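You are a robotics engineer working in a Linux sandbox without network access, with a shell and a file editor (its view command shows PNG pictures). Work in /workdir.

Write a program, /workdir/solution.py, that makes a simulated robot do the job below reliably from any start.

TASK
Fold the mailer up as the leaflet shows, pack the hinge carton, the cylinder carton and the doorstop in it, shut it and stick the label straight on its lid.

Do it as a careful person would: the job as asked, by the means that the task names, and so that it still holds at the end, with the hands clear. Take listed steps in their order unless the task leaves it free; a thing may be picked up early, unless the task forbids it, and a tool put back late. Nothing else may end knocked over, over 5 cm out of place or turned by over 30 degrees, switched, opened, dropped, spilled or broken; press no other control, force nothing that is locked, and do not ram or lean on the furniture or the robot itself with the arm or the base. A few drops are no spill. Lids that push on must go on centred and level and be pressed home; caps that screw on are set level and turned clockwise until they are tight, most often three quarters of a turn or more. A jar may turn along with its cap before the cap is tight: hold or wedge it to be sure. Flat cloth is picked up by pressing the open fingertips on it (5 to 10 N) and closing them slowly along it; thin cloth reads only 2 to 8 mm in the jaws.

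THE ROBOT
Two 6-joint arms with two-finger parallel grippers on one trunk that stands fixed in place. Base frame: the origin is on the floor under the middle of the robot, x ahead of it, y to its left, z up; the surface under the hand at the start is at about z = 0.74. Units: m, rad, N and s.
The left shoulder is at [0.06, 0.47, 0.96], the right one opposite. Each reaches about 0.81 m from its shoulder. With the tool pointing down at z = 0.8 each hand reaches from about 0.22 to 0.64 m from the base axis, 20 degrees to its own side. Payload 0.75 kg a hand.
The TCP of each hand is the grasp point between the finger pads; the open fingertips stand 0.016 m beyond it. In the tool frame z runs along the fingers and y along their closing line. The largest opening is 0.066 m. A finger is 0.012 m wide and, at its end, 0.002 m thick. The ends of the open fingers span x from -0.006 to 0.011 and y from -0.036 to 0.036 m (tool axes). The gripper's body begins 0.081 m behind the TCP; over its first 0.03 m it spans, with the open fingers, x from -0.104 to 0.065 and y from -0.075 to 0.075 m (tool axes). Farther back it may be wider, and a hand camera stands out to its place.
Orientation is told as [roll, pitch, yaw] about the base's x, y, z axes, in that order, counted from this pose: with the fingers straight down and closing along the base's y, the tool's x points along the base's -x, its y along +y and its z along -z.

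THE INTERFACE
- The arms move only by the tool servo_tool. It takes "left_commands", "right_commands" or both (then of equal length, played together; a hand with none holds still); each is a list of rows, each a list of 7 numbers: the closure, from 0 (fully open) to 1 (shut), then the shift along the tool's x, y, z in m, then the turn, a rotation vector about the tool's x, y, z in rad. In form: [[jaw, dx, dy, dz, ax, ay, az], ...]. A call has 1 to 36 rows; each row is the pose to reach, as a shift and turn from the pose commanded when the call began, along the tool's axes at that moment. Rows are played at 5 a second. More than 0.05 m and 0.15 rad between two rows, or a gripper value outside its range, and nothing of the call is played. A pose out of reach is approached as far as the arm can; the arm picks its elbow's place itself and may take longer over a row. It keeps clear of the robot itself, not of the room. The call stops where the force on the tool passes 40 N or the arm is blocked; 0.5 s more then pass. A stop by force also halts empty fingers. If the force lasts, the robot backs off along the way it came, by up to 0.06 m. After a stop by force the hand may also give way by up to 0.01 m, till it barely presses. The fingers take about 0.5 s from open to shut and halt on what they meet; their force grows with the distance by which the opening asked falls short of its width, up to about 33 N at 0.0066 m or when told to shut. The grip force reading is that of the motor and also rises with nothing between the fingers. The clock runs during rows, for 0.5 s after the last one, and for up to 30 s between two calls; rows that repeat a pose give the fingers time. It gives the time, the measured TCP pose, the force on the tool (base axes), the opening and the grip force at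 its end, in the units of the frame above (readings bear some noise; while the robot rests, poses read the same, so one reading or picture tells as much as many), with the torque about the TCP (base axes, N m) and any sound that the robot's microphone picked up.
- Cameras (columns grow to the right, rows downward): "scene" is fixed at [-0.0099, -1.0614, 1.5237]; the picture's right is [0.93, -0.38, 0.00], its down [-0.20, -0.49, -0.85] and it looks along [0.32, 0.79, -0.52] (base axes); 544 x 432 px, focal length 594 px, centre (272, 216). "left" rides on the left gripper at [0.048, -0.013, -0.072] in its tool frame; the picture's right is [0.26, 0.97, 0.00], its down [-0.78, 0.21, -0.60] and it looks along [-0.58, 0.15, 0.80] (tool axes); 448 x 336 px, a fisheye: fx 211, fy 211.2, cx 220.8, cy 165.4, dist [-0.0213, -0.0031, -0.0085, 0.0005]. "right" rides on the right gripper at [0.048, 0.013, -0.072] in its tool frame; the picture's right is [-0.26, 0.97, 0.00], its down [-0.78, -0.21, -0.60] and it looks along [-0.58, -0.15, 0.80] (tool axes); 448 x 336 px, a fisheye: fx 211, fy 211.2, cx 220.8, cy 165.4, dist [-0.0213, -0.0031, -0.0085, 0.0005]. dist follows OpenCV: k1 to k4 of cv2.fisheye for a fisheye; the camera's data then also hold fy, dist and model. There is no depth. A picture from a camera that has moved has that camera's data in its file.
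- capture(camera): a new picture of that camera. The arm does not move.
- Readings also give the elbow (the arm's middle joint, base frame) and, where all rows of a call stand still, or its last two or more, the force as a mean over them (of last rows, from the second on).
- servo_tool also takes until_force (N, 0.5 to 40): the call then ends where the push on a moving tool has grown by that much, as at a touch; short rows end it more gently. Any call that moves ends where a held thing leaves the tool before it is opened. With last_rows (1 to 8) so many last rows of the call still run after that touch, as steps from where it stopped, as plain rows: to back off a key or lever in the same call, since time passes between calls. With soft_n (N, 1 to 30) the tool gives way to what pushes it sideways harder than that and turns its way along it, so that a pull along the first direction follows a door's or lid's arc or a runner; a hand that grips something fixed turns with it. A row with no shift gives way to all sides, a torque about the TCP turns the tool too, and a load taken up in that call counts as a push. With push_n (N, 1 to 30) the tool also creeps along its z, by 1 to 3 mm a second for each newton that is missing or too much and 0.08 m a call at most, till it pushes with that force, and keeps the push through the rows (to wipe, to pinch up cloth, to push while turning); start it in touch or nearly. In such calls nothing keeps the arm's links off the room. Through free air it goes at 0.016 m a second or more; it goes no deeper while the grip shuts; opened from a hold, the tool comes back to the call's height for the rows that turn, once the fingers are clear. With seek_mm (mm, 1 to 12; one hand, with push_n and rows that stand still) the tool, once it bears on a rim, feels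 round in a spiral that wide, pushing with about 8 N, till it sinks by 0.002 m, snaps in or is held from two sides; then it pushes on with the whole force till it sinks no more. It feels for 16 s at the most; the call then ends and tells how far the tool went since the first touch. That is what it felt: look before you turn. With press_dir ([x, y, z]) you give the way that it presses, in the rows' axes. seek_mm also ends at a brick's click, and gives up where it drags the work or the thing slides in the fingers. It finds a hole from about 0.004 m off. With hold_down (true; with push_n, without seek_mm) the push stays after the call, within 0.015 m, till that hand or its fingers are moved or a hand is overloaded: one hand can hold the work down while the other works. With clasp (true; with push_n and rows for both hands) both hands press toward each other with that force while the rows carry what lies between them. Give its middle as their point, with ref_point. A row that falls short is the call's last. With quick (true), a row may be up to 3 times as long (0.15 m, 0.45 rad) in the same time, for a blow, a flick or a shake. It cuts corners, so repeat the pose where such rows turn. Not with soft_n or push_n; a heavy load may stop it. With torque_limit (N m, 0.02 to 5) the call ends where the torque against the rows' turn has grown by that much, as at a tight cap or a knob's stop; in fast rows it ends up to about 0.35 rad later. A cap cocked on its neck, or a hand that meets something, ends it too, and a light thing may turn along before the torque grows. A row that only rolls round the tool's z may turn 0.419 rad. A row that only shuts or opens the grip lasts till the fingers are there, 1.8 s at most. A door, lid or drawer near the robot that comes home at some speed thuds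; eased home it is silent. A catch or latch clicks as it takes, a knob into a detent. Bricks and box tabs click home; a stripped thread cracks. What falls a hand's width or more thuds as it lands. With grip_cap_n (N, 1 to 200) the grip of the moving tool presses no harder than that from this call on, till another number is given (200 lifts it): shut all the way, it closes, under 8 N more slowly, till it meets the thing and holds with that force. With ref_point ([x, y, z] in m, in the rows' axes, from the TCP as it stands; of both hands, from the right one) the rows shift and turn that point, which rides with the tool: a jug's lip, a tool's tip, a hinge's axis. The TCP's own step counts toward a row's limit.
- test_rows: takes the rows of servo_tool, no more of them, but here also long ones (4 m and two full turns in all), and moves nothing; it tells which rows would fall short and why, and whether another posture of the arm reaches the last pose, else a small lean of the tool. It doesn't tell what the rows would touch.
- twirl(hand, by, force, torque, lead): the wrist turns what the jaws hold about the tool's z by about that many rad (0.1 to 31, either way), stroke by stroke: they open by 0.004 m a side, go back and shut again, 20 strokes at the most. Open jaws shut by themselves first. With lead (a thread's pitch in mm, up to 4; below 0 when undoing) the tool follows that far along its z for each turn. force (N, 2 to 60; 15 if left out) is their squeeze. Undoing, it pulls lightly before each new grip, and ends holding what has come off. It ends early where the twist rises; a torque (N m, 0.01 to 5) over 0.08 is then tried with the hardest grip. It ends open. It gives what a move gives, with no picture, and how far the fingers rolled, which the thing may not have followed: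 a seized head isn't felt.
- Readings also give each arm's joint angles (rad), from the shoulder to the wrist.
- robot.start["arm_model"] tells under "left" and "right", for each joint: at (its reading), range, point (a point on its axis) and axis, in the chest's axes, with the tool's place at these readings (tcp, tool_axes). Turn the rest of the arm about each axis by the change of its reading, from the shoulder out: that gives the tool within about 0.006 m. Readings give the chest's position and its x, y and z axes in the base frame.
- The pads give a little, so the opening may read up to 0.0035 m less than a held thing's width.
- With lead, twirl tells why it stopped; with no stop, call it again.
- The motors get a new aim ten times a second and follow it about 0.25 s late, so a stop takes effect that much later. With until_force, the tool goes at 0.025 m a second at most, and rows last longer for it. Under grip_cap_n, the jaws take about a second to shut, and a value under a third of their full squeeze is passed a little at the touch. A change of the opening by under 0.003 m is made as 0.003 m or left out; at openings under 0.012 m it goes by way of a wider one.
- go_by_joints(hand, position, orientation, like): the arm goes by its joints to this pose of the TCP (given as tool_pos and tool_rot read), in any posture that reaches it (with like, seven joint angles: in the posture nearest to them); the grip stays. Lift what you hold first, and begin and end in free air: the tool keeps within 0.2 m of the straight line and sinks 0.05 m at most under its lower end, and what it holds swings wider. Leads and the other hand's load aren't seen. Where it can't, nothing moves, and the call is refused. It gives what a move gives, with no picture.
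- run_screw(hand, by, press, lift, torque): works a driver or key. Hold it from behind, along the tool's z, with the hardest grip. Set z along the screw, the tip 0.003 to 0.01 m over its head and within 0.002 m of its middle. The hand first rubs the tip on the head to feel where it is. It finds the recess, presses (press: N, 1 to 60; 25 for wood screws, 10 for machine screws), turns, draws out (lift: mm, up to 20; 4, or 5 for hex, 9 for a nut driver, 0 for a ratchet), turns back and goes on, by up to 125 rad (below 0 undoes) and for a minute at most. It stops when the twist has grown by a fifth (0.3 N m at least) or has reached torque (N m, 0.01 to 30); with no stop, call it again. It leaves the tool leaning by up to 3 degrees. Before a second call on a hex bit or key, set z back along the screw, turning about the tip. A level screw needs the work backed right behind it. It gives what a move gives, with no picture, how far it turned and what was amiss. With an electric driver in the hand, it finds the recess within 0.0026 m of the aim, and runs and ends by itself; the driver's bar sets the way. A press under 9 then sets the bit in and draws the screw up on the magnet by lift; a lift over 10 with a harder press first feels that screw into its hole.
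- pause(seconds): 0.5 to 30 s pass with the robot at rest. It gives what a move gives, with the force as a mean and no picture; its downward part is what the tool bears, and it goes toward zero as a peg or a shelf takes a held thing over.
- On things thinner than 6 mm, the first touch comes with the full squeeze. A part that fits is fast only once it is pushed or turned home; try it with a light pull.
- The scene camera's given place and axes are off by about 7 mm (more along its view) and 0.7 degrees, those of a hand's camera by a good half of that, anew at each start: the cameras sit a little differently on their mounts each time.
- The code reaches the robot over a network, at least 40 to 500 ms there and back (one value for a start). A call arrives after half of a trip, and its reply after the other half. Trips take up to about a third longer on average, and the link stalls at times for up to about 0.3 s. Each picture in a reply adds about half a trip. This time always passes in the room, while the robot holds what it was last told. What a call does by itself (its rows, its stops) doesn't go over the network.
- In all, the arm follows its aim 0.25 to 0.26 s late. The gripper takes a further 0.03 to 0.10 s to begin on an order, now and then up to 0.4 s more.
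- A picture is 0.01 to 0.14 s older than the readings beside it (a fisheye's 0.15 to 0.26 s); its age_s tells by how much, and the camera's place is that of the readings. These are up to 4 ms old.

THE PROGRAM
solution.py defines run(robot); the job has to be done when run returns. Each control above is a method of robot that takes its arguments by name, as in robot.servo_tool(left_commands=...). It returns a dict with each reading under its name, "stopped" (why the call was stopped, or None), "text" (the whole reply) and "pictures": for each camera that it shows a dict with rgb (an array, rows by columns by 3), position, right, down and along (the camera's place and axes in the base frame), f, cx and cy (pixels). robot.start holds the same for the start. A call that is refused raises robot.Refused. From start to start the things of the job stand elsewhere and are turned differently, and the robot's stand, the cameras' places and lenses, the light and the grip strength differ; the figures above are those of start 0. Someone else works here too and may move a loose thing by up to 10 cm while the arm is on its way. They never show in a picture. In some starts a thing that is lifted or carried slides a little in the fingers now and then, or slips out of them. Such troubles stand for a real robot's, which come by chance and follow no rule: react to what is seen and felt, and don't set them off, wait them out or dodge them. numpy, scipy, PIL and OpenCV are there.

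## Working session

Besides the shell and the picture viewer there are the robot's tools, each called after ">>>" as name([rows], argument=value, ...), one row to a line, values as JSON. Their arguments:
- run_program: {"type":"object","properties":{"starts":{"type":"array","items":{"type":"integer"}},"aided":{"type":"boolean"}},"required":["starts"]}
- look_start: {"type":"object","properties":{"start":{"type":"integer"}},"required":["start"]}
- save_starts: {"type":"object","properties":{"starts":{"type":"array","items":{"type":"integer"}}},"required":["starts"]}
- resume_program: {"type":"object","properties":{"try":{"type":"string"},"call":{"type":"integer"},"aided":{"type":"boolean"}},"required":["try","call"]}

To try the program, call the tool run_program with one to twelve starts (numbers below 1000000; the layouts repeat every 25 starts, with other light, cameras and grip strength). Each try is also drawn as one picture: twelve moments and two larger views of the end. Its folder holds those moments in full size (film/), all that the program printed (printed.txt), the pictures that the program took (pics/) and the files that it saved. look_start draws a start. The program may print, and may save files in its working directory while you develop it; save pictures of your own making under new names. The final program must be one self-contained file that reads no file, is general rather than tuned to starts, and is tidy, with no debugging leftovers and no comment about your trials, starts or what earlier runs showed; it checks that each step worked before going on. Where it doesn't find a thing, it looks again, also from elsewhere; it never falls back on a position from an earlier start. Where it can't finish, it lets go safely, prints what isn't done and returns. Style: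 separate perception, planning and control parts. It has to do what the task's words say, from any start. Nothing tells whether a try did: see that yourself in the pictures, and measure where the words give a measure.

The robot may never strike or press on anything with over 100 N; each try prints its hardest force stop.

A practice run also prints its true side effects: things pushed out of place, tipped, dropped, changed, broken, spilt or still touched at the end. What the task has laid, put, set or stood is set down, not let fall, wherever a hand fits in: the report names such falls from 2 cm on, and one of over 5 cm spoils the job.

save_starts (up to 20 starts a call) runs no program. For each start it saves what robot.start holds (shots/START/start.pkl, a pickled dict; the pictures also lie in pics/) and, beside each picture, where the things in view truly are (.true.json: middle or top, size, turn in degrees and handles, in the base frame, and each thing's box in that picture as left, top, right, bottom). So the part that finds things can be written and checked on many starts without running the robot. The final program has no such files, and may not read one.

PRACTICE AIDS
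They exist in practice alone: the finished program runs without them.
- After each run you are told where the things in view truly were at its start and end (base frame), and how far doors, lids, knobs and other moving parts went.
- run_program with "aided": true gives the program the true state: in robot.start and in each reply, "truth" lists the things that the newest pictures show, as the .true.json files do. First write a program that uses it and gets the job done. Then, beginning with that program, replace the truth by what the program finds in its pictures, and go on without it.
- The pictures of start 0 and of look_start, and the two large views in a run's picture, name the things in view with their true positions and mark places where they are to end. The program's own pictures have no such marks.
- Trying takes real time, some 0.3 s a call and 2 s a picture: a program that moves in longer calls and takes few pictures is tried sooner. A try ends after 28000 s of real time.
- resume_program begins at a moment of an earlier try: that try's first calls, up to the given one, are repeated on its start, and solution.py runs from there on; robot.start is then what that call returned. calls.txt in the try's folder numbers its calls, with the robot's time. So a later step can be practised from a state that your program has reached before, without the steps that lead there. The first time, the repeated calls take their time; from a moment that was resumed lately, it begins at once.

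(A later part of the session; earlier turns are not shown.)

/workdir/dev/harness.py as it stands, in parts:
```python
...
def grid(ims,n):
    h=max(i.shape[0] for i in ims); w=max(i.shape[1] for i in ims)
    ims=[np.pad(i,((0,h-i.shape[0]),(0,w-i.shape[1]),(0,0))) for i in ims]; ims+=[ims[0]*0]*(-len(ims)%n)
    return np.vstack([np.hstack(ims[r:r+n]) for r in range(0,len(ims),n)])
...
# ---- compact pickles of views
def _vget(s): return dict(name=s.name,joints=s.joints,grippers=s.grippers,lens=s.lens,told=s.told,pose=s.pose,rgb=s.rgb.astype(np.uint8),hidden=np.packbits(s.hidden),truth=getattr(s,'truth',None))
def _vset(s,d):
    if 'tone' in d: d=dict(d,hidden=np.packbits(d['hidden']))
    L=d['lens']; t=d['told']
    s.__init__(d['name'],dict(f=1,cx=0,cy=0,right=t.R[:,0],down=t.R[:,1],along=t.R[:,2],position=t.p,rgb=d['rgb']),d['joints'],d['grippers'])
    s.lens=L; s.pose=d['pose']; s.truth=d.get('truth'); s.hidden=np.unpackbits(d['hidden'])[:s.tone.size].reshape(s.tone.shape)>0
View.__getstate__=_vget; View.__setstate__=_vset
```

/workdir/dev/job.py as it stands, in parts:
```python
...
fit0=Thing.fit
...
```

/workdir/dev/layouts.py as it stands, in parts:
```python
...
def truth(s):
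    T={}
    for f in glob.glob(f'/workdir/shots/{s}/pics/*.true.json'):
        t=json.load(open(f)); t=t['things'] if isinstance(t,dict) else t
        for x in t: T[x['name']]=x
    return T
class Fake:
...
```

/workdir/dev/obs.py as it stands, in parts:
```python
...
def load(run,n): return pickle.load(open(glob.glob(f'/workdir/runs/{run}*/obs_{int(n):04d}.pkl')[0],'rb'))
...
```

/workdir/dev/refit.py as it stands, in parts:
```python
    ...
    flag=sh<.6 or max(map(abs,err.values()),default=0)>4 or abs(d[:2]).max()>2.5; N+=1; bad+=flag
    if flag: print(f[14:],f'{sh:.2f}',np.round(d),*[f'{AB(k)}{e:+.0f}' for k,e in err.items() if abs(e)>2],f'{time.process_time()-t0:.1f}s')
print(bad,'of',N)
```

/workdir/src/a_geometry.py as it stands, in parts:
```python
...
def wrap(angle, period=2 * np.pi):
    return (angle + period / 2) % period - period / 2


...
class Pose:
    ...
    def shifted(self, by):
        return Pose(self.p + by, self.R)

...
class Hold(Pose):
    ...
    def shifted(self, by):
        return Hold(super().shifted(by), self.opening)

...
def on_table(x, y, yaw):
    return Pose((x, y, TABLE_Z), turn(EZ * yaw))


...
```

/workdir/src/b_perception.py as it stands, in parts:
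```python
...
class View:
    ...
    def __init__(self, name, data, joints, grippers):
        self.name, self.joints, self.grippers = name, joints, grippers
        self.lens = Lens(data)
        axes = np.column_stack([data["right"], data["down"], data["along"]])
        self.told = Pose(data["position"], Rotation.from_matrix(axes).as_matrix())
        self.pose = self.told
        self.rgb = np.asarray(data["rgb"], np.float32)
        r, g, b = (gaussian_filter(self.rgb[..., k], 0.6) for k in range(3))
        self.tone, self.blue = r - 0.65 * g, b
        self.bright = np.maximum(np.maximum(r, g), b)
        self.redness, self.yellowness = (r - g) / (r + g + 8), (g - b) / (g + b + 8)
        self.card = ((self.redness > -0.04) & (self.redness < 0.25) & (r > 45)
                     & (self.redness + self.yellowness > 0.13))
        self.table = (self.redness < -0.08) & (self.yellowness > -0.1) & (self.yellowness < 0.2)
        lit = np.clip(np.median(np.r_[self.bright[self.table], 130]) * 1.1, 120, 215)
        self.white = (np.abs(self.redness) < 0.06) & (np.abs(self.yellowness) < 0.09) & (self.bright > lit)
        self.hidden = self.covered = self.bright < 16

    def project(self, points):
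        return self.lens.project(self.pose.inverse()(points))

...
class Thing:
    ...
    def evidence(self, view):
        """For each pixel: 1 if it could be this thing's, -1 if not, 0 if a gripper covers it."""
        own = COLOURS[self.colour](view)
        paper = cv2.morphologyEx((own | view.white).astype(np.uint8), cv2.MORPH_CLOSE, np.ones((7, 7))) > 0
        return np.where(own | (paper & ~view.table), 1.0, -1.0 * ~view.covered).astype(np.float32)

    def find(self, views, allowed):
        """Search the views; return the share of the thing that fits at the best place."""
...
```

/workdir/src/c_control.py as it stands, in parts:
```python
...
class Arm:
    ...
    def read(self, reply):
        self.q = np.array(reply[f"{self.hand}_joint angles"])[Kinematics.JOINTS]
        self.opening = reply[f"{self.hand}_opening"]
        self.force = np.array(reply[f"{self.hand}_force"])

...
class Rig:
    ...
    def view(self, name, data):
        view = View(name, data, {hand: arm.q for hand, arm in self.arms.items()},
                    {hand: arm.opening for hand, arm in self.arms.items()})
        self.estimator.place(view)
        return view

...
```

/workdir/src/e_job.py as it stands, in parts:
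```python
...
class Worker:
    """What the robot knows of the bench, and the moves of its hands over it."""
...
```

>>> run_program(starts=[21,13,9,0], aided=true)

```text
start 21: the program ran to its end; ended at 656 s after 356 calls; force stops 0; side effects: none; picture: runs/070_start21/film.png
truly, at the start (base frame, m): mailer middle [0.353, -0.014, 0.741], turned -85.0 degrees; hinge carton middle [0.369, 0.321, 0.749], turned 62.0 degrees; mailer inside top [0.357, -0.014, 0.743], turned -85.0 degrees; cylinder carton middle [0.471, 0.327, 0.75], turned -37.0 degrees; doorstop middle [0.607, 0.208, 0.75], turned -28.0 degrees; label middle [0.446, -0.392, 0.815], turned -84.0 degrees; mailer right outer wall middle [0.365, -0.149, 0.741], turned to 0.0 degrees (shut 90.0, open 0.0); mailer right front ear middle [0.272, -0.149, 0.741], turned to -0.0 degrees (shut 90.0, open 0.0); mailer right wall top middle [0.368, -0.184, 0.741], turned to 0.0 degrees (shut 90.0, open 0.0); mailer front wall middle [0.26, -0.023, 0.741], turned to 0.0 degrees (shut 90.0, open 0.0); mailer right back ear middle [0.455, -0.133, 0.741], turned to 0.0 degrees (shut 90.0, open 0.0); mailer right inner wall middle [0.371, -0.218, 0.741], turned to 0.0 degrees (shut 90.0, open 0.0); mailer back wall middle [0.445, -0.006, 0.741], turned to -0.0 degrees (shut 90.0, open 0.0); mailer left outer wall middle [0.341, 0.12, 0.741], turned to 0.0 degrees (shut 90.0, open 0.0); mailer left front ear middle [0.25, 0.104, 0.741], turned to -0.0 degrees (shut 90.0, open 0.0); mailer right lid wing middle [0.547, -0.113, 0.741], turned to 0.0 degrees (shut 90.0, open 0.0)
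truly, at the end (base frame, m): mailer middle [0.364, -0.007, 0.741], turned -90.0 degrees; hinge carton middle [0.366, 0.032, 0.752], turned -180.0 degrees; mailer inside top [0.368, -0.007, 0.743], turned -90.0 degrees; cylinder carton middle [0.509, 0.405, 0.75], turned 150.0 degrees; doorstop middle [0.615, 0.267, 0.75], turned 65.0 degrees; label middle [0.446, -0.392, 0.815], turned -84.0 degrees; mailer left lid wing middle [0.426, 0.109, 0.865], turned to 0.9 degrees (shut 90.0, open 0.0); label feeder middle [0.489, -0.387, 0.777], turned -84.0 degrees; mailer right lid wing middle [0.426, -0.122, 0.865], turned to 0.5 degrees (shut 90.0, open 0.0); mailer left wall top middle [0.364, 0.093, 0.805], turned to 81.8 degrees (shut 90.0, open 0.0); mailer left back ear middle [0.398, 0.093, 0.772], turned to 89.5 degrees (shut 90.0, open 0.0); mailer left outer wall middle [0.364, 0.097, 0.773], turned to 89.6 degrees (shut 90.0, open 0.0); mailer right wall top middle [0.364, -0.107, 0.805], turned to 80.8 degrees (shut 90.0, open 0.0); mailer left inner wall middle [0.364, 0.09, 0.774], turned to 97.5 degrees (shut 90.0, open 0.0); mailer right outer wall middle [0.364, -0.11, 0.773], turned to 89.6 degrees (shut 90.0, open 0.0); mailer right inner wall middle [0.364, -0.103, 0.775], turned to 98.4 degrees (shut 90.0, open 0.0)
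truly, parts that move: mailer right outer wall turns from 90 (shut) to 0 (open) degrees: 0 at the start, 0 to 90.4 on the way, 89.6 at the end; mailer right front ear turns from 90 (shut) to 0 (open) degrees: -0 at the start, -2 to 162.6 on the way, 89.5 at the end; mailer right wall top turns from 90 (shut) to 0 (open) degrees: 0 at the start, -0.1 to 99.2 on the way, 80.8 at the end; mailer front wall turns from 90 (shut) to 0 (open) degrees: 0 at the start, -0.2 to 90.1 on the way, 89 at the end; mailer right back ear turns from 90 (shut) to 0 (open) degrees: 0 at the start, -3.5 to 163.1 on the way, 89.5 at the end; mailer right inner wall turns from 90 (shut) to 0 (open) degrees: 0 at the start, 0 to 109.8 on the way, 98.4 at the end; mailer back wall turns from 90 (shut) to 0 (open) degrees: -0 at the start, -0 to 90.3 on the way, 89.6 at the end; mailer left outer wall turns from 90 (shut) to 0 (open) degrees: 0 at the start, -0.1 to 90.4 on the way, 89.6 at the end
FAILED at pack the hinge carton 9x2

start 13: the program ran to its end; ended at 741 s after 347 calls; force stops 0; side effects: none; picture: runs/070_start13/film.png
truly, at the start (base frame, m): mailer middle [0.354, -0.002, 0.741], turned -91.0 degrees; hinge carton middle [0.306, 0.349, 0.749], turned 152.0 degrees; mailer inside top [0.358, -0.002, 0.743], turned -91.0 degrees; cylinder carton middle [0.436, 0.292, 0.75], turned -53.0 degrees; doorstop middle [0.587, 0.301, 0.75], turned -29.0 degrees; label middle [0.53, -0.295, 0.815], turned -102.0 degrees; mailer left inner wall middle [0.358, 0.203, 0.741], turned to 0.0 degrees (shut 90.0, open 0.0); mailer left wall top middle [0.358, 0.168, 0.741], turned to 0.0 degrees (shut 90.0, open 0.0); mailer front wall middle [0.261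, 0.0, 0.741], turned to 0.0 degrees (shut 90.0, open 0.0); mailer right front ear middle [0.26, -0.127, 0.741], turned to -0.0 degrees (shut 90.0, open 0.0); mailer right outer wall middle [0.352, -0.137, 0.741], turned to 0.0 degrees (shut 90.0, open 0.0); mailer left outer wall middle [0.357, 0.133, 0.741], turned to 0.0 degrees (shut 90.0, open 0.0); mailer right wall top middle [0.351, -0.171, 0.741], turned to 0.0 degrees (shut 90.0, open 0.0); mailer left back ear middle [0.448, 0.124, 0.741], turned to 0.0 degrees (shut 90.0, open 0.0); mailer right inner wall middle [0.35, -0.206, 0.741], turned to 0.0 degrees (shut 90.0, open 0.0); mailer left front ear middle [0.265, 0.128, 0.741], turned to -0.0 degrees (shut 90.0, open 0.0)
truly, at the end (base frame, m): mailer middle [0.362, -0.006, 0.741], turned -90.0 degrees; hinge carton middle [0.326, 0.44, 0.749], turned -179.0 degrees; mailer inside top [0.366, -0.006, 0.743], turned -90.0 degrees; cylinder carton middle [0.492, 0.426, 0.75], turned 150.0 degrees; doorstop middle [0.587, 0.301, 0.75], turned -29.0 degrees; label middle [0.53, -0.295, 0.815], turned -102.0 degrees; mailer right lid wing middle [0.424, -0.122, 0.865], turned to 0.4 degrees (shut 90.0, open 0.0); mailer left lid wing middle [0.423, 0.109, 0.865], turned to 1.1 degrees (shut 90.0, open 0.0); mailer left wall top middle [0.362, 0.094, 0.805], turned to 79.7 degrees (shut 90.0, open 0.0); mailer right front ear middle [0.325, -0.119, 0.772], turned to 63.6 degrees (shut 90.0, open 0.0); mailer left outer wall middle [0.362, 0.097, 0.773], turned to 89.6 degrees (shut 90.0, open 0.0); mailer right inner wall middle [0.362, -0.201, 0.77], turned to 0.8 degrees (shut 90.0, open 0.0); mailer left inner wall middle [0.362, 0.09, 0.775], turned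 to 99.6 degrees (shut 90.0, open 0.0); mailer right back ear middle [0.396, -0.11, 0.772], turned to 81.9 degrees (shut 90.0, open 0.0); mailer right wall top middle [0.362, -0.175, 0.747], turned to 38.8 degrees (shut 90.0, open 0.0); mailer right outer wall middle [0.362, -0.141, 0.743], turned to 2.8 degrees (shut 90.0, open 0.0)
truly, parts that move: mailer left inner wall turns from 90 (shut) to 0 (open) degrees: 0 at the start, 0 to 111.5 on the way, 99.6 at the end; mailer left wall top turns from 90 (shut) to 0 (open) degrees: 0 at the start, -0.2 to 98.7 on the way, 79.7 at the end; mailer front wall turns from 90 (shut) to 0 (open) degrees: 0 at the start, 0 to 89.2 on the way, 89.2 at the end; mailer right front ear turns from 90 (shut) to 0 (open) degrees: -0 at the start, -25.6 to 160.5 on the way, 63.6 at the end; mailer right outer wall turns from 90 (shut) to 0 (open) degrees: 0 at the start, 0 to 14.9 on the way, 2.8 at the end; mailer left outer wall turns from 90 (shut) to 0 (open) degrees: 0 at the start, 0 to 90.4 on the way, 89.6 at the end; mailer right wall top turns from 90 (shut) to 0 (open) degrees: 0 at the start, -0.2 to 45.9 on the way, 38.8 at the end; mailer left back ear turns from 90 (shut) to 0 (open) degrees: 0 at the start, -26.5 to 160.2 on the way, 89.6 at the end
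FAILED at roll the right side 8x2

start 9: the program ran to its end; ended at 129 s after 78 calls; force stops 0; side effects: none; picture: runs/070_start9/film.png
truly, at the start (base frame, m): mailer middle [0.326, -0.016, 0.741], turned -95.0 degrees; hinge carton middle [0.356, 0.308, 0.749], turned -58.0 degrees; mailer inside top [0.33, -0.016, 0.743], turned -95.0 degrees; cylinder carton middle [0.521, 0.357, 0.75], turned -33.0 degrees; doorstop middle [0.579, 0.247, 0.75], turned -162.0 degrees; label middle [0.619, -0.258, 0.815], turned -78.0 degrees; mailer left inner wall middle [0.345, 0.188, 0.741], turned to 0.0 degrees (shut 90.0, open 0.0); mailer left wall top middle [0.342, 0.154, 0.741], turned to 0.0 degrees (shut 90.0, open 0.0); mailer left outer wall middle [0.339, 0.119, 0.741], turned to 0.0 degrees (shut 90.0, open 0.0); mailer right outer wall middle [0.314, -0.15, 0.741], turned to 0.0 degrees (shut 90.0, open 0.0); mailer right front ear middle [0.223, -0.134, 0.741], turned to -0.0 degrees (shut 90.0, open 0.0); mailer front wall middle [0.234, -0.007, 0.741], turned to 0.0 degrees (shut 90.0, open 0.0); mailer left front ear middle [0.247, 0.12, 0.741], turned to -0.0 degrees (shut 90.0, open 0.0); mailer right wall top middle [0.31, -0.185, 0.741], turned to 0.0 degrees (shut 90.0, open 0.0); mailer left back ear middle [0.43, 0.103, 0.741], turned to 0.0 degrees (shut 90.0, open 0.0); mailer right back ear middle [0.406, -0.151, 0.741], turned to 0.0 degrees (shut 90.0, open 0.0)
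truly, at the end (base frame, m): mailer middle [0.326, -0.016, 0.741], turned -95.0 degrees; hinge carton middle [0.356, 0.308, 0.749], turned -58.0 degrees; mailer inside top [0.33, -0.016, 0.743], turned -95.0 degrees; cylinder carton middle [0.521, 0.357, 0.75], turned -33.0 degrees; doorstop middle [0.579, 0.247, 0.75], turned -162.0 degrees; label middle [0.619, -0.258, 0.815], turned -78.0 degrees; mailer right outer wall middle [0.314, -0.15, 0.741], turned to 0.0 degrees (shut 90.0, open 0.0); mailer right front ear middle [0.223, -0.134, 0.741], turned to -0.0 degrees (shut 90.0, open 0.0); mailer right wall top middle [0.31, -0.185, 0.741], turned to 0.0 degrees (shut 90.0, open 0.0); mailer right inner wall middle [0.307, -0.219, 0.741], turned to 0.0 degrees (shut 90.0, open 0.0); mailer right back ear middle [0.406, -0.151, 0.741], turned to 0.0 degrees (shut 90.0, open 0.0); mailer front wall middle [0.234, -0.007, 0.741], turned to 0.0 degrees (shut 90.0, open 0.0); mailer back wall middle [0.419, -0.024, 0.741], turned to -0.0 degrees (shut 90.0, open 0.0); mailer right lid wing middle [0.5, -0.148, 0.741], turned to 0.0 degrees (shut 90.0, open 0.0); mailer left inner wall middle [0.345, 0.188, 0.741], turned to 0.0 degrees (shut 90.0, open 0.0); mailer lid middle [0.51, -0.033, 0.741], turned to -0.0 degrees (shut 90.0, open 0.0)
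truly, parts that move: mailer left inner wall turns from 90 (shut) to 0 (open) degrees: 0 at the start, 0 to 0 on the way, 0 at the end; mailer left wall top turns from 90 (shut) to 0 (open) degrees: 0 at the start, 0 to 0 on the way, 0 at the end; mailer left outer wall turns from 90 (shut) to 0 (open) degrees: 0 at the start, 0 to 0 on the way, 0 at the end; mailer right outer wall turns from 90 (shut) to 0 (open) degrees: 0 at the start, 0 to 0 on the way, 0 at the end; mailer right front ear turns from 90 (shut) to 0 (open) degrees: -0 at the start, -0 to -0 on the way, -0 at the end; mailer front wall turns from 90 (shut) to 0 (open) degrees: 0 at the start, 0 to 0 on the way, 0 at the end; mailer left front ear turns from 90 (shut) to 0 (open) degrees: -0 at the start, -0 to -0 on the way, -0 at the end; mailer right wall top turns from 90 (shut) to 0 (open) degrees: 0 at the start, 0 to 0 on the way, 0 at the end
FAILED at fold the back wall 0x2 1x2

start 0: the program ran to its end; ended at 1021 s after 509 calls; force stops 0; side effects: none; picture: runs/070_start0/film.png
truly, at the start (base frame, m): mailer middle [0.322, -0.031, 0.741], turned -95.0 degrees; hinge carton middle [0.522, 0.21, 0.749], turned -112.0 degrees; mailer inside top [0.326, -0.032, 0.743], turned -95.0 degrees; cylinder carton middle [0.523, 0.382, 0.75], turned -152.0 degrees; doorstop middle [0.622, 0.115, 0.75], turned 72.0 degrees; label middle [0.439, -0.427, 0.815], turned -103.0 degrees; mailer right back ear middle [0.402, -0.167, 0.741], turned to 0.0 degrees (shut 90.0, open 0.0); mailer left inner wall middle [0.342, 0.172, 0.741], turned to 0.0 degrees (shut 90.0, open 0.0); mailer right outer wall middle [0.31, -0.166, 0.741], turned to 0.0 degrees (shut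 90.0, open 0.0); mailer left wall top middle [0.339, 0.138, 0.741], turned to 0.0 degrees (shut 90.0, open 0.0); mailer right wall top middle [0.306, -0.2, 0.741], turned to 0.0 degrees (shut 90.0, open 0.0); mailer left outer wall middle [0.335, 0.103, 0.741], turned to 0.0 degrees (shut 90.0, open 0.0); mailer right lid wing middle [0.496, -0.164, 0.741], turned to 0.0 degrees (shut 90.0, open 0.0); mailer right inner wall middle [0.303, -0.235, 0.741], turned to 0.0 degrees (shut 90.0, open 0.0); mailer left back ear middle [0.426, 0.087, 0.741], turned to 0.0 degrees (shut 90.0, open 0.0); mailer back wall middle [0.415, -0.04, 0.741], turned to -0.0 degrees (shut 90.0, open 0.0)
truly, at the end (base frame, m): label middle [0.365, -0.018, 0.804], turned -96.0 degrees; mailer right wall top middle [0.365, -0.097, 0.805], turned to 80.2 degrees (shut 90.0, open 0.0); mailer left wall top middle [0.377, 0.103, 0.805], turned to 81.3 degrees (shut 90.0, open 0.0); mailer right lid wing middle [0.366, -0.089, 0.779], turned to 89.1 degrees (shut 90.0, open 0.0); mailer right outer wall middle [0.365, -0.101, 0.773], turned to 89.6 degrees (shut 90.0, open 0.0); mailer left lid wing middle [0.377, 0.095, 0.779], turned to 89.1 degrees (shut 90.0, open 0.0); mailer right inner wall middle [0.365, -0.093, 0.775], turned to 99.1 degrees (shut 90.0, open 0.0); mailer left outer wall middle [0.377, 0.106, 0.773], turned to 89.6 degrees (shut 90.0, open 0.0); mailer left inner wall middle [0.376, 0.099, 0.775], turned to 98.0 degrees (shut 90.0, open 0.0); mailer lid middle [0.372, 0.003, 0.802], turned to 91.5 degrees (shut 90.0, open 0.0); mailer front wall middle [0.309, 0.006, 0.773], turned to 89.3 degrees (shut 90.0, open 0.0); label feeder middle [0.481, -0.437, 0.777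], turned -103.0 degrees
truly, parts that move: mailer right back ear turns from 90 (shut) to 0 (open) degrees: 0 at the start, -26.3 to 165 on the way, 89.6 at the end; mailer left inner wall turns from 90 (shut) to 0 (open) degrees: 0 at the start, -0.1 to 107.9 on the way, 98 at the end; mailer right outer wall turns from 90 (shut) to 0 (open) degrees: 0 at the start, -0.1 to 90.4 on the way, 89.6 at the end; mailer left wall top turns from 90 (shut) to 0 (open) degrees: 0 at the start, -0.2 to 99.4 on the way, 81.3 at the end; mailer right wall top turns from 90 (shut) to 0 (open) degrees: 0 at the start, -0.2 to 99.4 on the way, 80.2 at the end; mailer left outer wall turns from 90 (shut) to 0 (open) degrees: 0 at the start, 0 to 90.4 on the way, 89.6 at the end; mailer right lid wing turns from 90 (shut) to 0 (open) degrees: 0 at the start, -1.3 to 164.3 on the way, 89.1 at the end; mailer right inner wall turns from 90 (shut) to 0 (open) degrees: 0 at the start, 0 to 108.1 on the way, 99.1 at the end
complete
```

View /workdir/runs/070_start0/film.png

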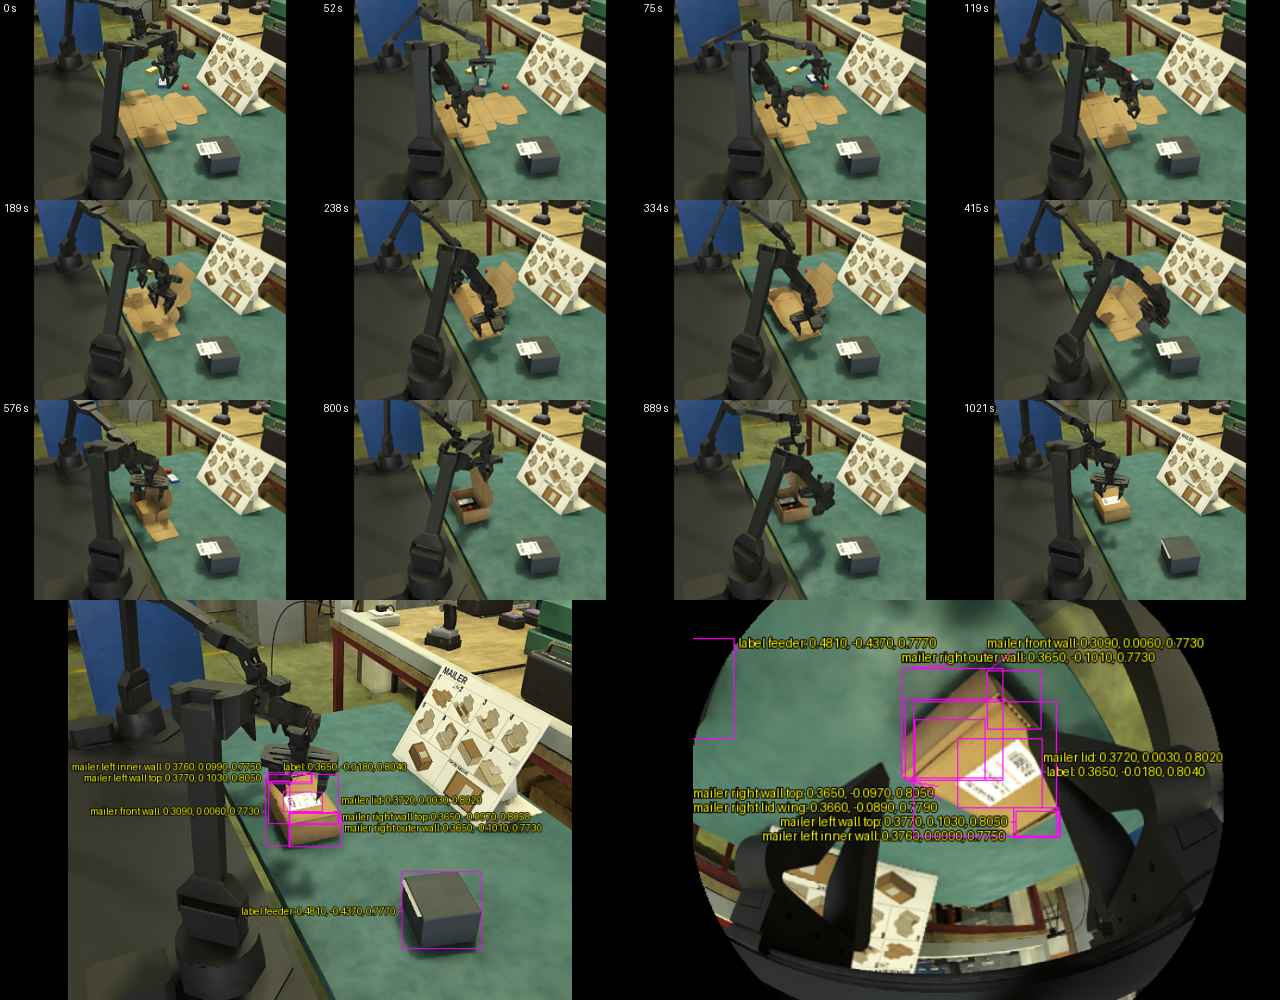

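```bash
cd /workdir; cut -c1-200 runs/070_start9/log.txt | head -30; echo; sed -n '/^== 9/,$p' runs/070_start21/log.txt | cut -c1-170 | head -50
```

```text
== 0 find everything call 0 t=0 real 0
  fit hinge carton 0.43 None
  fit cylinder carton 0.88 [526. 351. -33.] d[ 5. -6. -0.] z0.75 t0
  fit doorstop 0.84 [583. 240.   0.] d[ 4. -7. -0.] z0.75 t0
  fit label 0.86 [ 619. -264.   12.] d[-0. -6. -0.] z0.815 t0
-- again find everything
  fit hinge carton 0.61 [361. 304. -59.] d[ 5. -4. -1.] z0.749 t0
  fit cylinder carton 0.81 [527. 351. -32.] d[ 6. -6.  1.] z0.75 t0
  fit doorstop 0.78 [585. 240.   0.] d[ 6. -7. -0.] z0.75 t0
  fit label 0.89 [ 619. -265.   13.] d[-0. -7.  1.] z0.815 t0
== 1 fold the back wall call 42 t=62 real 59
  fit hinge carton 0.33 [361. 304. -59.] d[ 5. -4. -1.] z0.749 t0
  fit hinge carton 0.34 [361. 304. -59.] d[ 5. -4. -1.] z0.749 t0
  fit hinge carton 0.33 [361. 304. -59.] d[ 5. -4. -1.] z0.749 t0
  fit hinge carton 0.29 [361. 304. -59.] d[ 5. -4. -1.] z0.749 t0
  fit hinge carton 0.29 [361. 304. -59.] d[ 5. -4. -1.] z0.749 t0
  fit hinge carton 0.29 [361. 304. -59.] d[ 5. -4. -1.] z0.749 t0
  fit hinge carton 0.29 [361. 304. -59.] d[ 5. -4. -1.] z0.749 t0
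fold the back wall: the hinge carton is nowhere to be seen
-- again fold the back wall
  fit hinge carton 0.28 [361. 304. -59.] d[ 5. -4. -1.] z0.749 t0
  fit hinge carton 0.28 [361. 304. -59.] d[ 5. -4. -1.] z0.749 t0
  fit hinge carton 0.29 [361. 304. -59.] d[ 5. -4. -1.] z0.749 t0
  fit hinge carton 0.26 [361. 304. -59.] d[ 5. -4. -1.] z0.749 t0
  fit hinge carton 0.26 [361. 304. -59.] d[ 5. -4. -1.] z0.749 t0
  fit hinge carton 0.26 [361. 304. -59.] d[ 5. -4. -1.] z0.749 t0
  fit hinge carton 0.27 [361. 304. -59.] d[ 5. -4. -1.] z0.749 t0
fold the back wall: the hinge carton is nowhere to be seen
== end FAILED at fold the back wall call 78 t=129 real 97

== 9 pack the hinge carton call 316 t=593 real 518
  fit hinge carton 0.91 [362. 425.  -0.] d[ 1.  3. -0.] z0.749 t0
    325 pick:266<pack:523 l at[ -3. 428.   3.] off[ 0. -0. -1.] o51.5 Fz4
    326 pick:267<pack:523 l at[ -6. 428.  36.] off[-2.  0. -4.] o51.5 Fz-8
    333 put:282<pack:530 l at[ 2. 38.  6.] off[-0. -0. -0.] o51.5 Fz6
    334 put:284<pack:530 l at[ 1. 39.  7.] off[-1.  1. -1.] o59.5 Fz-2
  fit hinge carton 0.35 [371.  36.   0.] d[5. 4. 0.] z0.752 t0
-- again pack the hinge carton
  fit hinge carton 0.39 [371.  36.   0.] d[5. 4. 0.] z0.752 t0
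  fit hinge carton 0.39 [371.  36.   0.] d[5. 4. 0.] z0.752 t0
  fit hinge carton 0.30 [371.  36.   0.] d[5. 4. 0.] z0.752 t0
  fit hinge carton 0.30 [371.  36.   0.] d[5. 4. 0.] z0.752 t0
  fit hinge carton 0.25 [371.  36.   0.] d[5. 4. 0.] z0.752 t0
  fit hinge carton 0.28 [371.  36.   0.] d[5. 4. 0.] z0.752 t0
  fit hinge carton 0.28 [371.  36.   0.] d[5. 4. 0.] z0.752 t0
pack the hinge carton: the hinge carton is nowhere to be seen
== end FAILED at pack the hinge carton call 356 t=656 real 560
```

```bash
cd /workdir; sed -n '/^== 5/,$p' runs/070_start13/log.txt | sed 's/LfE=[0-9?/]* LbE=[0-9?/]* //' | cut -c1-170 | head -90
```

```text
== 5 fold the right front ear call 182 t=379 real 317
  [185] hold_down:373<fold_ear:422 l 0.86 [371. 100.   1.] d[3. 1. 0.] f=53 b=48 LfE=84/81 LbE=84
    186 hold_down:374<fold_ear:422 l at[ -1. 200.  14.] off[-1.  0.  1.] o65.9 Fz4
    187 hold_down:375<fold_ear:422 l at[ -1. 201.   2.] off[-1.  1.  3.] o65.9 Fz15
    felt left 0.8
    188 hold_down:377<fold_ear:422 l at[ -1. 201.   3.] off[-1.  1.  5.] o65.9 Fz18
  [189] fold_ear:423 r 0.81 [371. 101.   1.] d[3. 2. 0.] f=53 b=48 LfE=84/81 LbE=83
    193 fold_ear:431 l at[ -1. 200.  66.] off[-2.  0. -2.] o65.9 Fz-6
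  [199] fold_ear:427 lr 0.84 0.78 [371. 101.   1.] d[ 3.  1. -1.] f=51 b=48 RfE=87/82
== 6 fold the right back ear call 199 t=414 real 344
  [202] hold_down:373<fold_ear:422 l 0.91 [371. 100.   1.] d[ 3. -0. -1.] f=52 b=48 RfE=87/82
    203 hold_down:374<fold_ear:422 l at[  0. 201.  15.] off[-0.  1.  2.] o65.9 Fz4
    204 hold_down:375<fold_ear:422 l at[  0. 200.   4.] off[0. 0. 5.] o65.9 Fz16
    felt left -0.8
    205 hold_down:377<fold_ear:422 l at[  0. 200.   2.] off[0. 0. 4.] o65.9 Fz18
  [206] fold_ear:423 r 0.76 [371. 101.   1.] d[ 3.  2. -1.] f=51 b=48 RfE=87/82
    211 fold_ear:431 l at[ -1. 199.  66.] off[-1.  1. -2.] o65.9 Fz-6
  [218] fold_ear:427 lr 0.82 0.83 [370. 102.   1.] d[ 2.  2. -1.] f=51 b=47 lid=-2/0 RfE=87/82 RbE=84
== 7 roll the left side call 218 t=462 real 379
  [222] drag:330<prepare:314 lr 0.85 0.85 [371. 101.   1.] d[ 3.  1. -1.] f=51 b=47 lid=-2? RfE=88/82 RbE=84
    224 drag:335<prepare:314 lr at[ -1. 125.   3.] off[-1.  0.  5.] o65.7 Fz13
    225 drag:336<prepare:314 lr at[ 0. 16.  3.] off[6. 1. 7.] o65.4 Fz12
  [228] drag:341<prepare:314 lr 0.75 0.70 [372.  10.  -1.] d[ 2.  1. -1.] f=51 b=47 lid=-3 RfE=88/70! RbE=84
  [231] pinch_front:438<roll_left_side:462 r 0.79 [372.  10.  -1.] d[ 2.  1. -1.] f=51 b=47 lid=-3? RfE=88/70! RbE=84
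    234 pinch_front:441<roll_left_side:462 r at[-58. -57.  41.] off[8. 1. 5.] o3.0 Fz6
  [236] roll_left_side:464 l 0.74 [375.   9.  -1.] d[-2.  1. -1.] f=86/83 b=48 lid=-3? RfE=87/70! RbE=84
    239 roll_left_side:467 r at[-60. -57.  41.] off[2. 1. 7.] o2.1 Fz12
  [248] roll_left_side:472 lr 0.79 0.88 [378.   7.  -2.] d[ 2.  2. -0.] f=66 b=50 lid=-3 Lo=38 Ltop=0 RfE=87/70! RbE=82
  [251] pinch_front:438<roll_left_side:475 l 0.89 [378.   6.  -2.] d[ 2.  1. -0.] f=66 b=50 lid=-3 Lo=38 Ltop=0 RfE=87/70! RbE=82
    254 pinch_front:441<roll_left_side:475 l at[-61.  55.  39.] off[ 5. -3.  3.] o3.0 Fz4
    255 roll_left_side:476 l at[-60.  55.  39.] off[ 1. -3.  5.] o2.9 Fz5
    257 roll_left_side:478 r at[  4. -78.  56.] off[4. 2. 7.] o2.9 Fz7
  [261] roll_left_side:483 l 0.88 [382.   4.  -3.] d[ 2.  1. -1.] f=85 b=89 lid=-3 Lo=35? Ltop=0 RfE=87/70! RbE=82
    265 roll:450<roll_left_side:486 l at[-6. 85. 25.] off[ 1. -1.  5.] o35.9 Fz6
    266 roll:451<roll_left_side:486 l at[-6. 94. 22.] off[ 1. -5.  5.] o19.6 Fz-4
    267 roll:454<roll_left_side:486 l at[-5. 96. 24.] off[ 2. -4.  7.] o19.2 Fz8
    268 roll:454<roll_left_side:486 l at[ -3. 100.  23.] off[4. 0. 6.] o12.7 Fz9
    269 roll:454<roll_left_side:486 l at[-4. 97. 22.] off[ 3. -2.  5.] o9.3 Fz-2
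  [270] heard: click, click
    270 roll:454<roll_left_side:486 l at[ -3. 100.  23.] off[ 4. -0.  6.] o12.0 Fz8
  [278] roll_left_side:490 lr 0.72 0.84 [382.   5.  -4.] d[ 2.  1. -1.] f=90 b=90 Lo=90 Ltop=81 Li=99 RfE=78/68! RbE=84
== 8 roll the right side call 278 t=594 real 502
  [281] pinch_wall:347<tow:362 l 0.59 [383.   3.  -4.] d[ 3. -1. -1.] f=90 b=90 Lo=90 Ltop=81 Li=99 RfE=75? RbE=84?
    283 pinch_wall:349<tow:362 l at[ -6. 100.  33.] off[0. 0. 1.] o8.6 Fz5
    286 release_wall:354<tow:366 l at[ -6. 100.  33.] off[ 1. -0.  1.] o29.6 Fz-3
    287 release_wall:355<tow:366 l at[-15. 100. 105.] off[ 0. -0. -2.] o29.6 Fz-5
  [293] tow:367<prepare:314 lr 0.70 0.82 [366.  -4.  -0.] d[ 2.  2. -0.] f=90 b=90 lid=-2 Lo=90 Ltop=81 Li=99 RfE=71/68 RbE=84
  [296] pinch_wall:347<roll_right_side:496 l 0.58 [367.  -6.  -0.] d[ 3.  0. -0.] f=90 b=90 lid=-2 Lo=90 Ltop=81 Li=99 RfE=70 RbE=84?
    298 pinch_wall:349<roll_right_side:496 l at[-5. 99. 34.] off[ 2. -1.  2.] o8.6 Fz11
  [299] roll_right_side:497 r 0.80 [366.  -5.   0.] d[1. 2. 0.] f=90 b=90 lid=-2 Lo=90 Ltop=81 Li=99 RfE=70? RbE=84?
    301 roll_right_side:499 l at[ -6. 113.  32.] off[ 1. -1.  1.] o8.6 Fz-4
    303 roll_right_side:501 l at[ -6. 104.  33.] off[1. 1. 1.] o9.1 Fz2
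    304 roll_right_side:502 l at[-5. 99. 34.] off[ 2. -1.  4.] o9.5 Fz6
    306 roll:450<roll_right_side:503 r at[ -6. -85.  23.] off[1. 2. 3.] o35.7 Fz6
    307 roll:451<roll_right_side:503 r at[ -6. -99.  17.] off[ 1.  1. -0.] o0.0 Fz-4
    308 roll:454<roll_right_side:503 r at[ -6. -99.  18.] off[2. 1. 1.] o0.0 Fz3
    309 roll:454<roll_right_side:503 r at[ -5. -98.  18.] off[2. 2. 1.] o0.0 Fz2
    310 roll:454<roll_right_side:503 r at[ -7. -98.  18.] off[1. 2. 1.] o0.0 Fz-3
    311 roll:454<roll_right_side:503 r at[ -6. -97.  18.] off[1. 2. 1.] o0.0 Fz2
    313 release_wall:354<roll_right_side:506 l at[-6. 98. 33.] off[ 1. -2.  3.] o29.6 Fz1
    314 release_wall:355<roll_right_side:506 l at[-16.  98. 105.] off[-0. -0. -3.] o29.6 Fz-6
  [320] roll_right_side:507 lr 0.64 0.73 [365.  -6.  -0.] d[ 2.  2. -0.] f=89 b=90 lid=-2 Lo=90 Ltop=80 Li=99 RfE=67/64 RbE=84 Rtop=0/39!
-- again roll the right side
  [323] pinch_wall:347<roll_right_side:496 l LOST 0.38 [365.  -6.  -0.] d[ 2.  2. -0.] f=89 b=90 lid=-2 Lo=90 Ltop=80 Li=99 RfE=67/64 RbE=84?
    325 pinch_wall:349<roll_right_side:496 l at[ -5. 100.  32.] off[1. 1. 0.] o8.6 Fz7
  [326] roll_right_side:497 r 0.70 [365.  -4.   0.] d[2. 2. 0.] f=89 b=90 lid=-2 Lo=90 Ltop=80 Li=99 RfE=67? RbE=84?
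    328 roll_right_side:499 l at[ -7. 113.  31.] off[-0. -0. -0.] o8.6 Fz-4
    330 roll_right_side:501 l at[ -6. 103.  34.] off[ 0. -0.  1.] o8.6 Fz2
    331 roll_right_side:502 l at[-7. 99. 33.] off[ 0. -0.  3.] o8.6 Fz4
    333 roll:450<roll_right_side:503 r at[ -6. -85.  22.] off[1. 2. 2.] o36.5 Fz5
    334 roll:451<roll_right_side:503 r at[ -6. -99.  17.] off[ 1.  1. -0.] o0.0 Fz-5
    335 roll:454<roll_right_side:503 r at[ -6. -98.  18.] off[1. 2. 1.] o0.0 Fz2
    336 roll:454<roll_right_side:503 r at[ -7. -98.  18.] off[0. 1. 1.] o0.0 Fz2
    337 roll:454<roll_right_side:503 r at[ -7. -98.  19.] off[1. 2. 2.] o0.0 Fz-2
    338 roll:454<roll_right_side:503 r at[ -7. -99.  18.] off[0. 1. 1.] o0.0 Fz3
    340 release_wall:354<roll_right_side:506 l at[-6. 98. 32.] off[ 1. -2.  3.] o29.6 Fz2
    341 release_wall:355<roll_right_side:506 l at[-16.  99. 103.] off[ 0.  0. -3.] o29.6 Fz-5
  [347] roll_right_side:507 lr 0.66 0.70 [364.  -5.  -0.] d[ 2.  1. -0.] f=90 b=90 lid=-2 Lo=90 Ltop=80 Li=99 RfE=67/64 RbE=85/82 Ro=0/3 Rtop=0/39!
== end FAILED at roll the right side call 347 t=740 real 640
```

```bash
cd /workdir; cat > dev/fits.py <<'E'
"""dev: show recorded fits of things: run n n n"""
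import sys; sys.path.insert(0,'/workdir/dev')
from job import *
def crop(v,thing,place,R=70,S=3):
    pose=on_table(*place).shifted(EZ*thing.level); c=v.project(pose.p[None])[0].astype(int)
    ev=thing.evidence(v); im=v.rgb.astype(np.uint8)[:,:,::-1].copy(); e=cv2.cvtColor(((ev+1)*127).astype(np.uint8),cv2.COLOR_GRAY2BGR)
    out=[]
    for x in (im,e):
        x=cv2.resize(np.pad(x,((R,R),(R,R),(0,0)))[c[1]:c[1]+2*R,c[0]:c[0]+2*R],None,fx=S,fy=S,interpolation=cv2.INTER_NEAREST)
        cv2.polylines(x,[cv2.convexHull(((v.project(pose(thing.points))-c+R+.5)*S).astype(np.int32))],True,(0,0,255),1); out.append(x)
    return np.vstack(out)
if __name__=='__main__':
    ims=[]
    for a in sys.argv[1:]:
        run,n=a.split(':'); views,thing,place=pickle.load(open(glob.glob(f'/workdir/runs/{run}*/fit_{int(n):04d}.pkl')[0],'rb'))
        ims.append(crop(views[0],thing,thing.place))
    cv2.imwrite('/tmp/o.png',grid(ims,4))
E
python3 - <<'E'
p='/workdir/dev/harness.py'; s=open(p).read()
s=s.replace("hidden=np.packbits(s.hidden),truth","hidden=np.packbits(s.hidden),covered=np.packbits(s.covered),truth")
s=s.replace("s.hidden=np.unpackbits(d['hidden'])[:s.tone.size].reshape(s.tone.shape)>0","s.hidden=np.unpackbits(d['hidden'])[:s.tone.size].reshape(s.tone.shape)>0\n    if 'covered' in d: s.covered=np.unpackbits(d['covered'])[:s.tone.size].reshape(s.tone.shape)>0")
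open(p,'w').write(s)
E
ls runs/070_start9/fit* runs/070_start21/fit*; python3 dev/fits.py 070_start9:45 070_start21:338 070_start21:323
```

```text
runs/070_start21/fit_0024.pkl
runs/070_start21/fit_0042.pkl
runs/070_start21/fit_0055.pkl
runs/070_start21/fit_0320.pkl
runs/070_start21/fit_0337.pkl
runs/070_start21/fit_0341.pkl
runs/070_start21/fit_0344.pkl
runs/070_start9/fit_0045.pkl
runs/070_start9/fit_0048.pkl
runs/070_start9/fit_0063.pkl
runs/070_start9/fit_0066.pklTraceback (most recent call last):
  File "/workdir/dev/fits.py", line 15, in <module>
    run,n=a.split(':'); views,thing,place=pickle.load(open(glob.glob(f'/workdir/runs/{run}*/fit_{int(n):04d}.pkl')[0],'rb'))
                                                           ~~~~~~~~~~~~~~~~~~~~~~~~~~~~~~~~~~~~~~~~~~~~~~~~~~~~~~~^^^
IndexError: list index out of range
```

```bash
cd /workdir; python3 dev/fits.py 070_start9:45 070_start21:337 070_start21:320 070_start21:341
```

```text
(no output)
```

View /tmp/o.png

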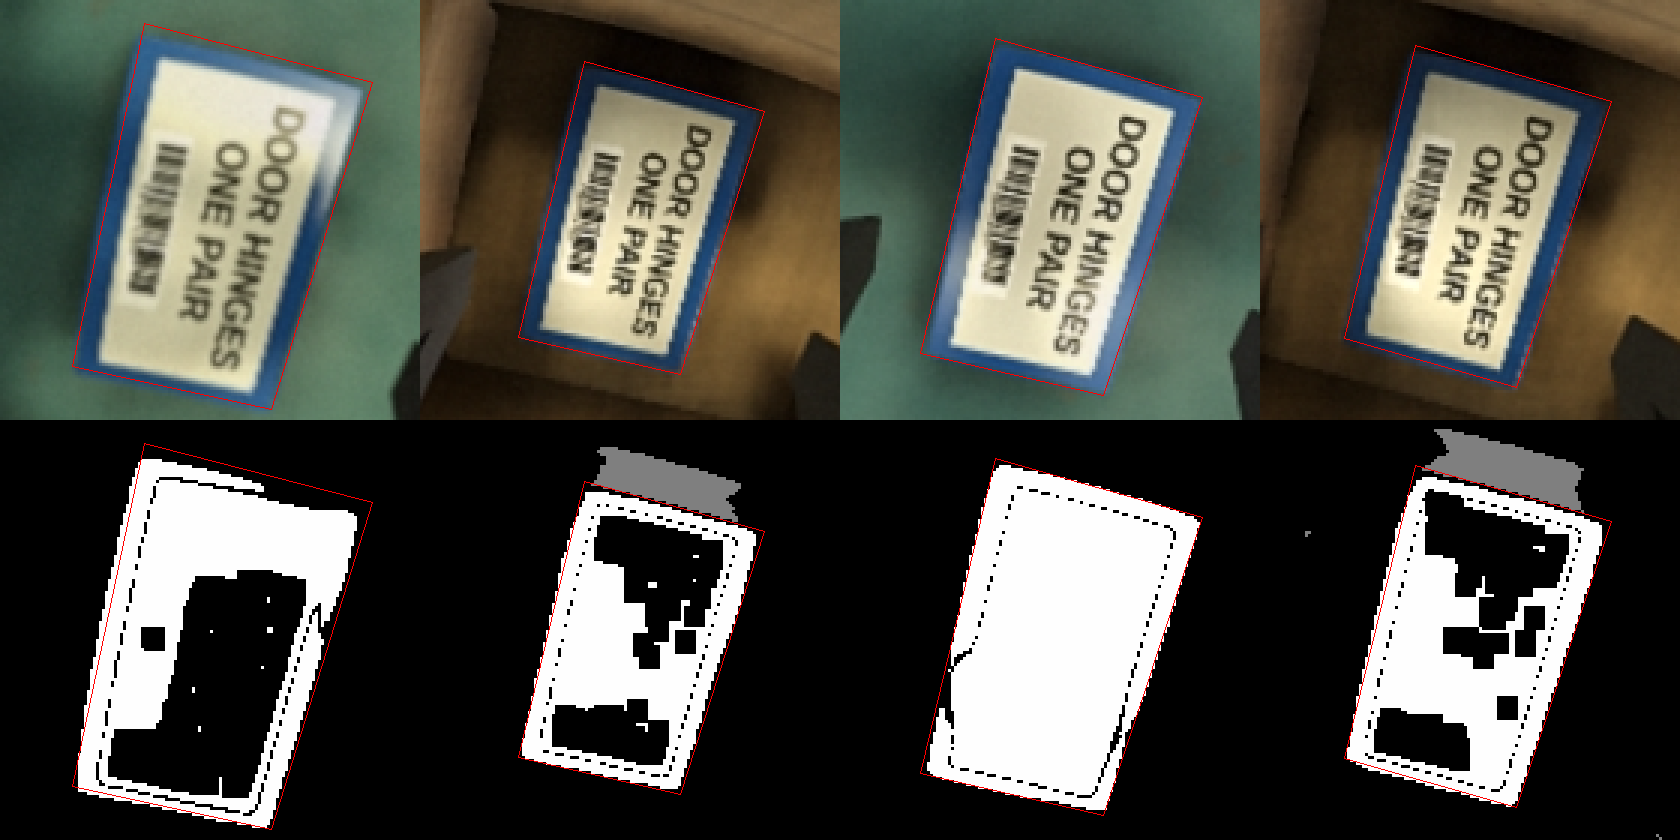

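```bash
cd /workdir; cat dev/surveys.py; python3 - <<'E'
def sub(p,pairs):
    s=open(p).read()
    for a,b in pairs:
        assert s.count(a)==1,(p,s.count(a),a)
        s=s.replace(a,b)
    open(p,'w').write(s)
open('/workdir/dev/sub.py','w').write('''def sub(p,pairs):
    p='/workdir/'+p; s=open(p).read()
    for a,b in pairs:
        assert s.count(a)==1,(p,s.count(a),a)
        s=s.replace(a,b)
    open(p,'w').write(s)
def cut(p,a,b,new):
    p='/workdir/'+p; s=open(p).read(); assert s.count(a)==1,(s.count(a),a); i=s.index(a); j=s.index(b,i+1)
    open(p,'w').write(s[:i]+new+s[j:])
''')
sub('src/b_perception.py',[
('''        paper = cv2.morphologyEx((own | view.white).astype(np.uint8), cv2.MORPH_CLOSE, np.ones((7, 7))) > 0
        return np.where(own | (paper & ~view.table), 1.0, -1.0 * ~view.covered).astype(np.float32)''',
'''        paper = view.white | (view.cream & (self.colour != "white"))
        paper = cv2.morphologyEx((own | paper).astype(np.uint8), cv2.MORPH_CLOSE, np.ones((7, 7)))
        outlines, _ = cv2.findContours(paper, cv2.RETR_EXTERNAL, cv2.CHAIN_APPROX_SIMPLE)
        cv2.drawContours(paper, [line for line in outlines if cv2.contourArea(line) < 15000], -1, 1, cv2.FILLED)
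        return np.where(own | ((paper > 0) & ~view.table), 1.0, -1.0 * ~view.covered).astype(np.float32)'''),
('''        self.hidden = self.covered = self.bright < 16''','''        self.cream = ((np.abs(self.redness) < 0.045) & (np.abs(self.redness + self.yellowness - 0.08) < 0.09)
                      & (self.bright > lit))
        self.hidden = self.covered = self.bright < 16'''),
])
E
ls tmp/*.pkl | head -20; ls runs | tail -22 | tr '\n' ' '
```

```text
import sys; sys.path.insert(0,'/workdir/dev')
from layouts import *
def load(s,run='068'):
    job,_=pickle.load(open(f'/workdir/runs/{run}_start{s}/ck_survey.pkl','rb'))
    for k in job.rig.estimator.kinematics.values(): k.upright=k.chain(np.zeros(6))
    for v in job.views: job.rig.estimator.place(v)
    return job
S=[0,1,2,3,5,8,10,14,16,17,22,23]
tmp/fit_005_start0.pkl
tmp/fit_005_start21.pkl
tmp/leaflets.pkl
065_start21 066_start21 067_start21 068_start0 068_start1 068_start10 068_start14 068_start16 068_start17 068_start2 068_start22 068_start23 068_start3 068_start5 068_start8 069_start13 069_start21 069_start7 070_start0 070_start13 070_start21 070_start9 
```

```bash
cd /workdir; cat > dev/things.py <<'E'
import sys; sys.path.insert(0,'/workdir/dev')
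from job import *
import surveys, job as J
J.log=lambda *a,**k:None
for s in surveys.S:
    j=surveys.load(s); T=surveys.truth(s); out=[]
    for t in Worker(surveys.Fake(s)).things:
        sh=t.find(j.views,lambda x,y:(x>.15)&(x<.8)&(y>-.1)&(y<.7))
        out.append(f"{sh:.2f} "+(str(np.round(np.r_[t.place[:2]*1e3-np.array(T[t.name]['centre'][:2])*1e3,wrap(t.place[2]-T[t.name]['yaw']*DEG,np.pi)/DEG*(not t.round)])) if t.place is not None and t.name in T else '-'))
    print(s,*out)
for f in sorted(glob.glob('/workdir/runs/070*/fit_*.pkl')):
    views,t,place=pickle.load(open(f,'rb')); print(f[17:-4].replace('start','').replace('/fit',''),t.name[:3],'%.2f'%fit0(t,views,place),end='; ')
E
sed -i 's/^from job import \*/from job import */' dev/things.py; cd /tmp && python3 /workdir/dev/things.py
```

```text
0 0.59 [ 3.  0. -0.] 0.85 [ 1.  1. -0.] 0.78 [-0. -1. -0.]
1 0.72 [ 3. -4. -1.] 0.88 [ 2. -7. -1.] 0.82 [ 5. -7. -0.]
2 0.79 [ 7. -7. -2.] 0.78 [ 6. -9.  2.] 0.89 [ 8. -4.  0.]
3 0.72 [ 3. -3. -0.] 0.91 [ 3. -3. -0.] 0.86 [ 3. -2. -0.]
5 0.66 [-4.  2.  2.] 0.85 [-5.  1. -1.] 0.88 [-6.  1.  0.]
8 0.78 [ 0.  3. -0.] 0.74 [-2.  2. -0.] 0.85 [-2.  3.  0.]
10 0.81 [ 0. -2.  1.] 0.84 [-1. -0. -1.] 0.88 [ 1.  1. -0.]
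14 0.50 [-1. -1.  4.] 0.91 [ 1. -3.  0.] 0.86 [ 2. -1.  0.]
16 0.54 [ 0. -2.  3.] 0.91 [ 4. -3. -1.] 0.88 [ 4. -4. -0.]
17 0.76 [ 4. -2. -2.] 0.89 [ 3. -0. -0.] 0.90 [5. 1. 0.]
22 0.73 [-1. -3.  0.] 0.92 [ 0. -2. -0.] 0.91 [-1. -2.  0.]
23 0.81 [ 6. -3. -0.] 0.86 [ 7. -4. -2.] 0.90 [ 8. -1.  0.]
_0_0024 hin 0.80; _0_0042 doo 0.96; _0_0314 hin 0.79; _0_0333 hin 0.82; _0_0338 cyl 0.96; _0_0357 cyl 0.88; _0_0368 doo 0.93; _0_0384 doo 0.94; _0_0467 lab 0.78; _13_0024 cyl 0.95; _13_0039 hin 0.91; _21_0024 hin 0.87; _21_0042 cyl 0.98; _21_0055 doo 0.92; _21_0320 hin 0.91; _21_0337 hin 0.85; _21_0341 hin 0.89; _21_0344 hin 0.78; _9_0045 hin 0.88; _9_0048 hin 0.83; _9_0063 hin 0.88; _9_0066 hin 0.84; 
```

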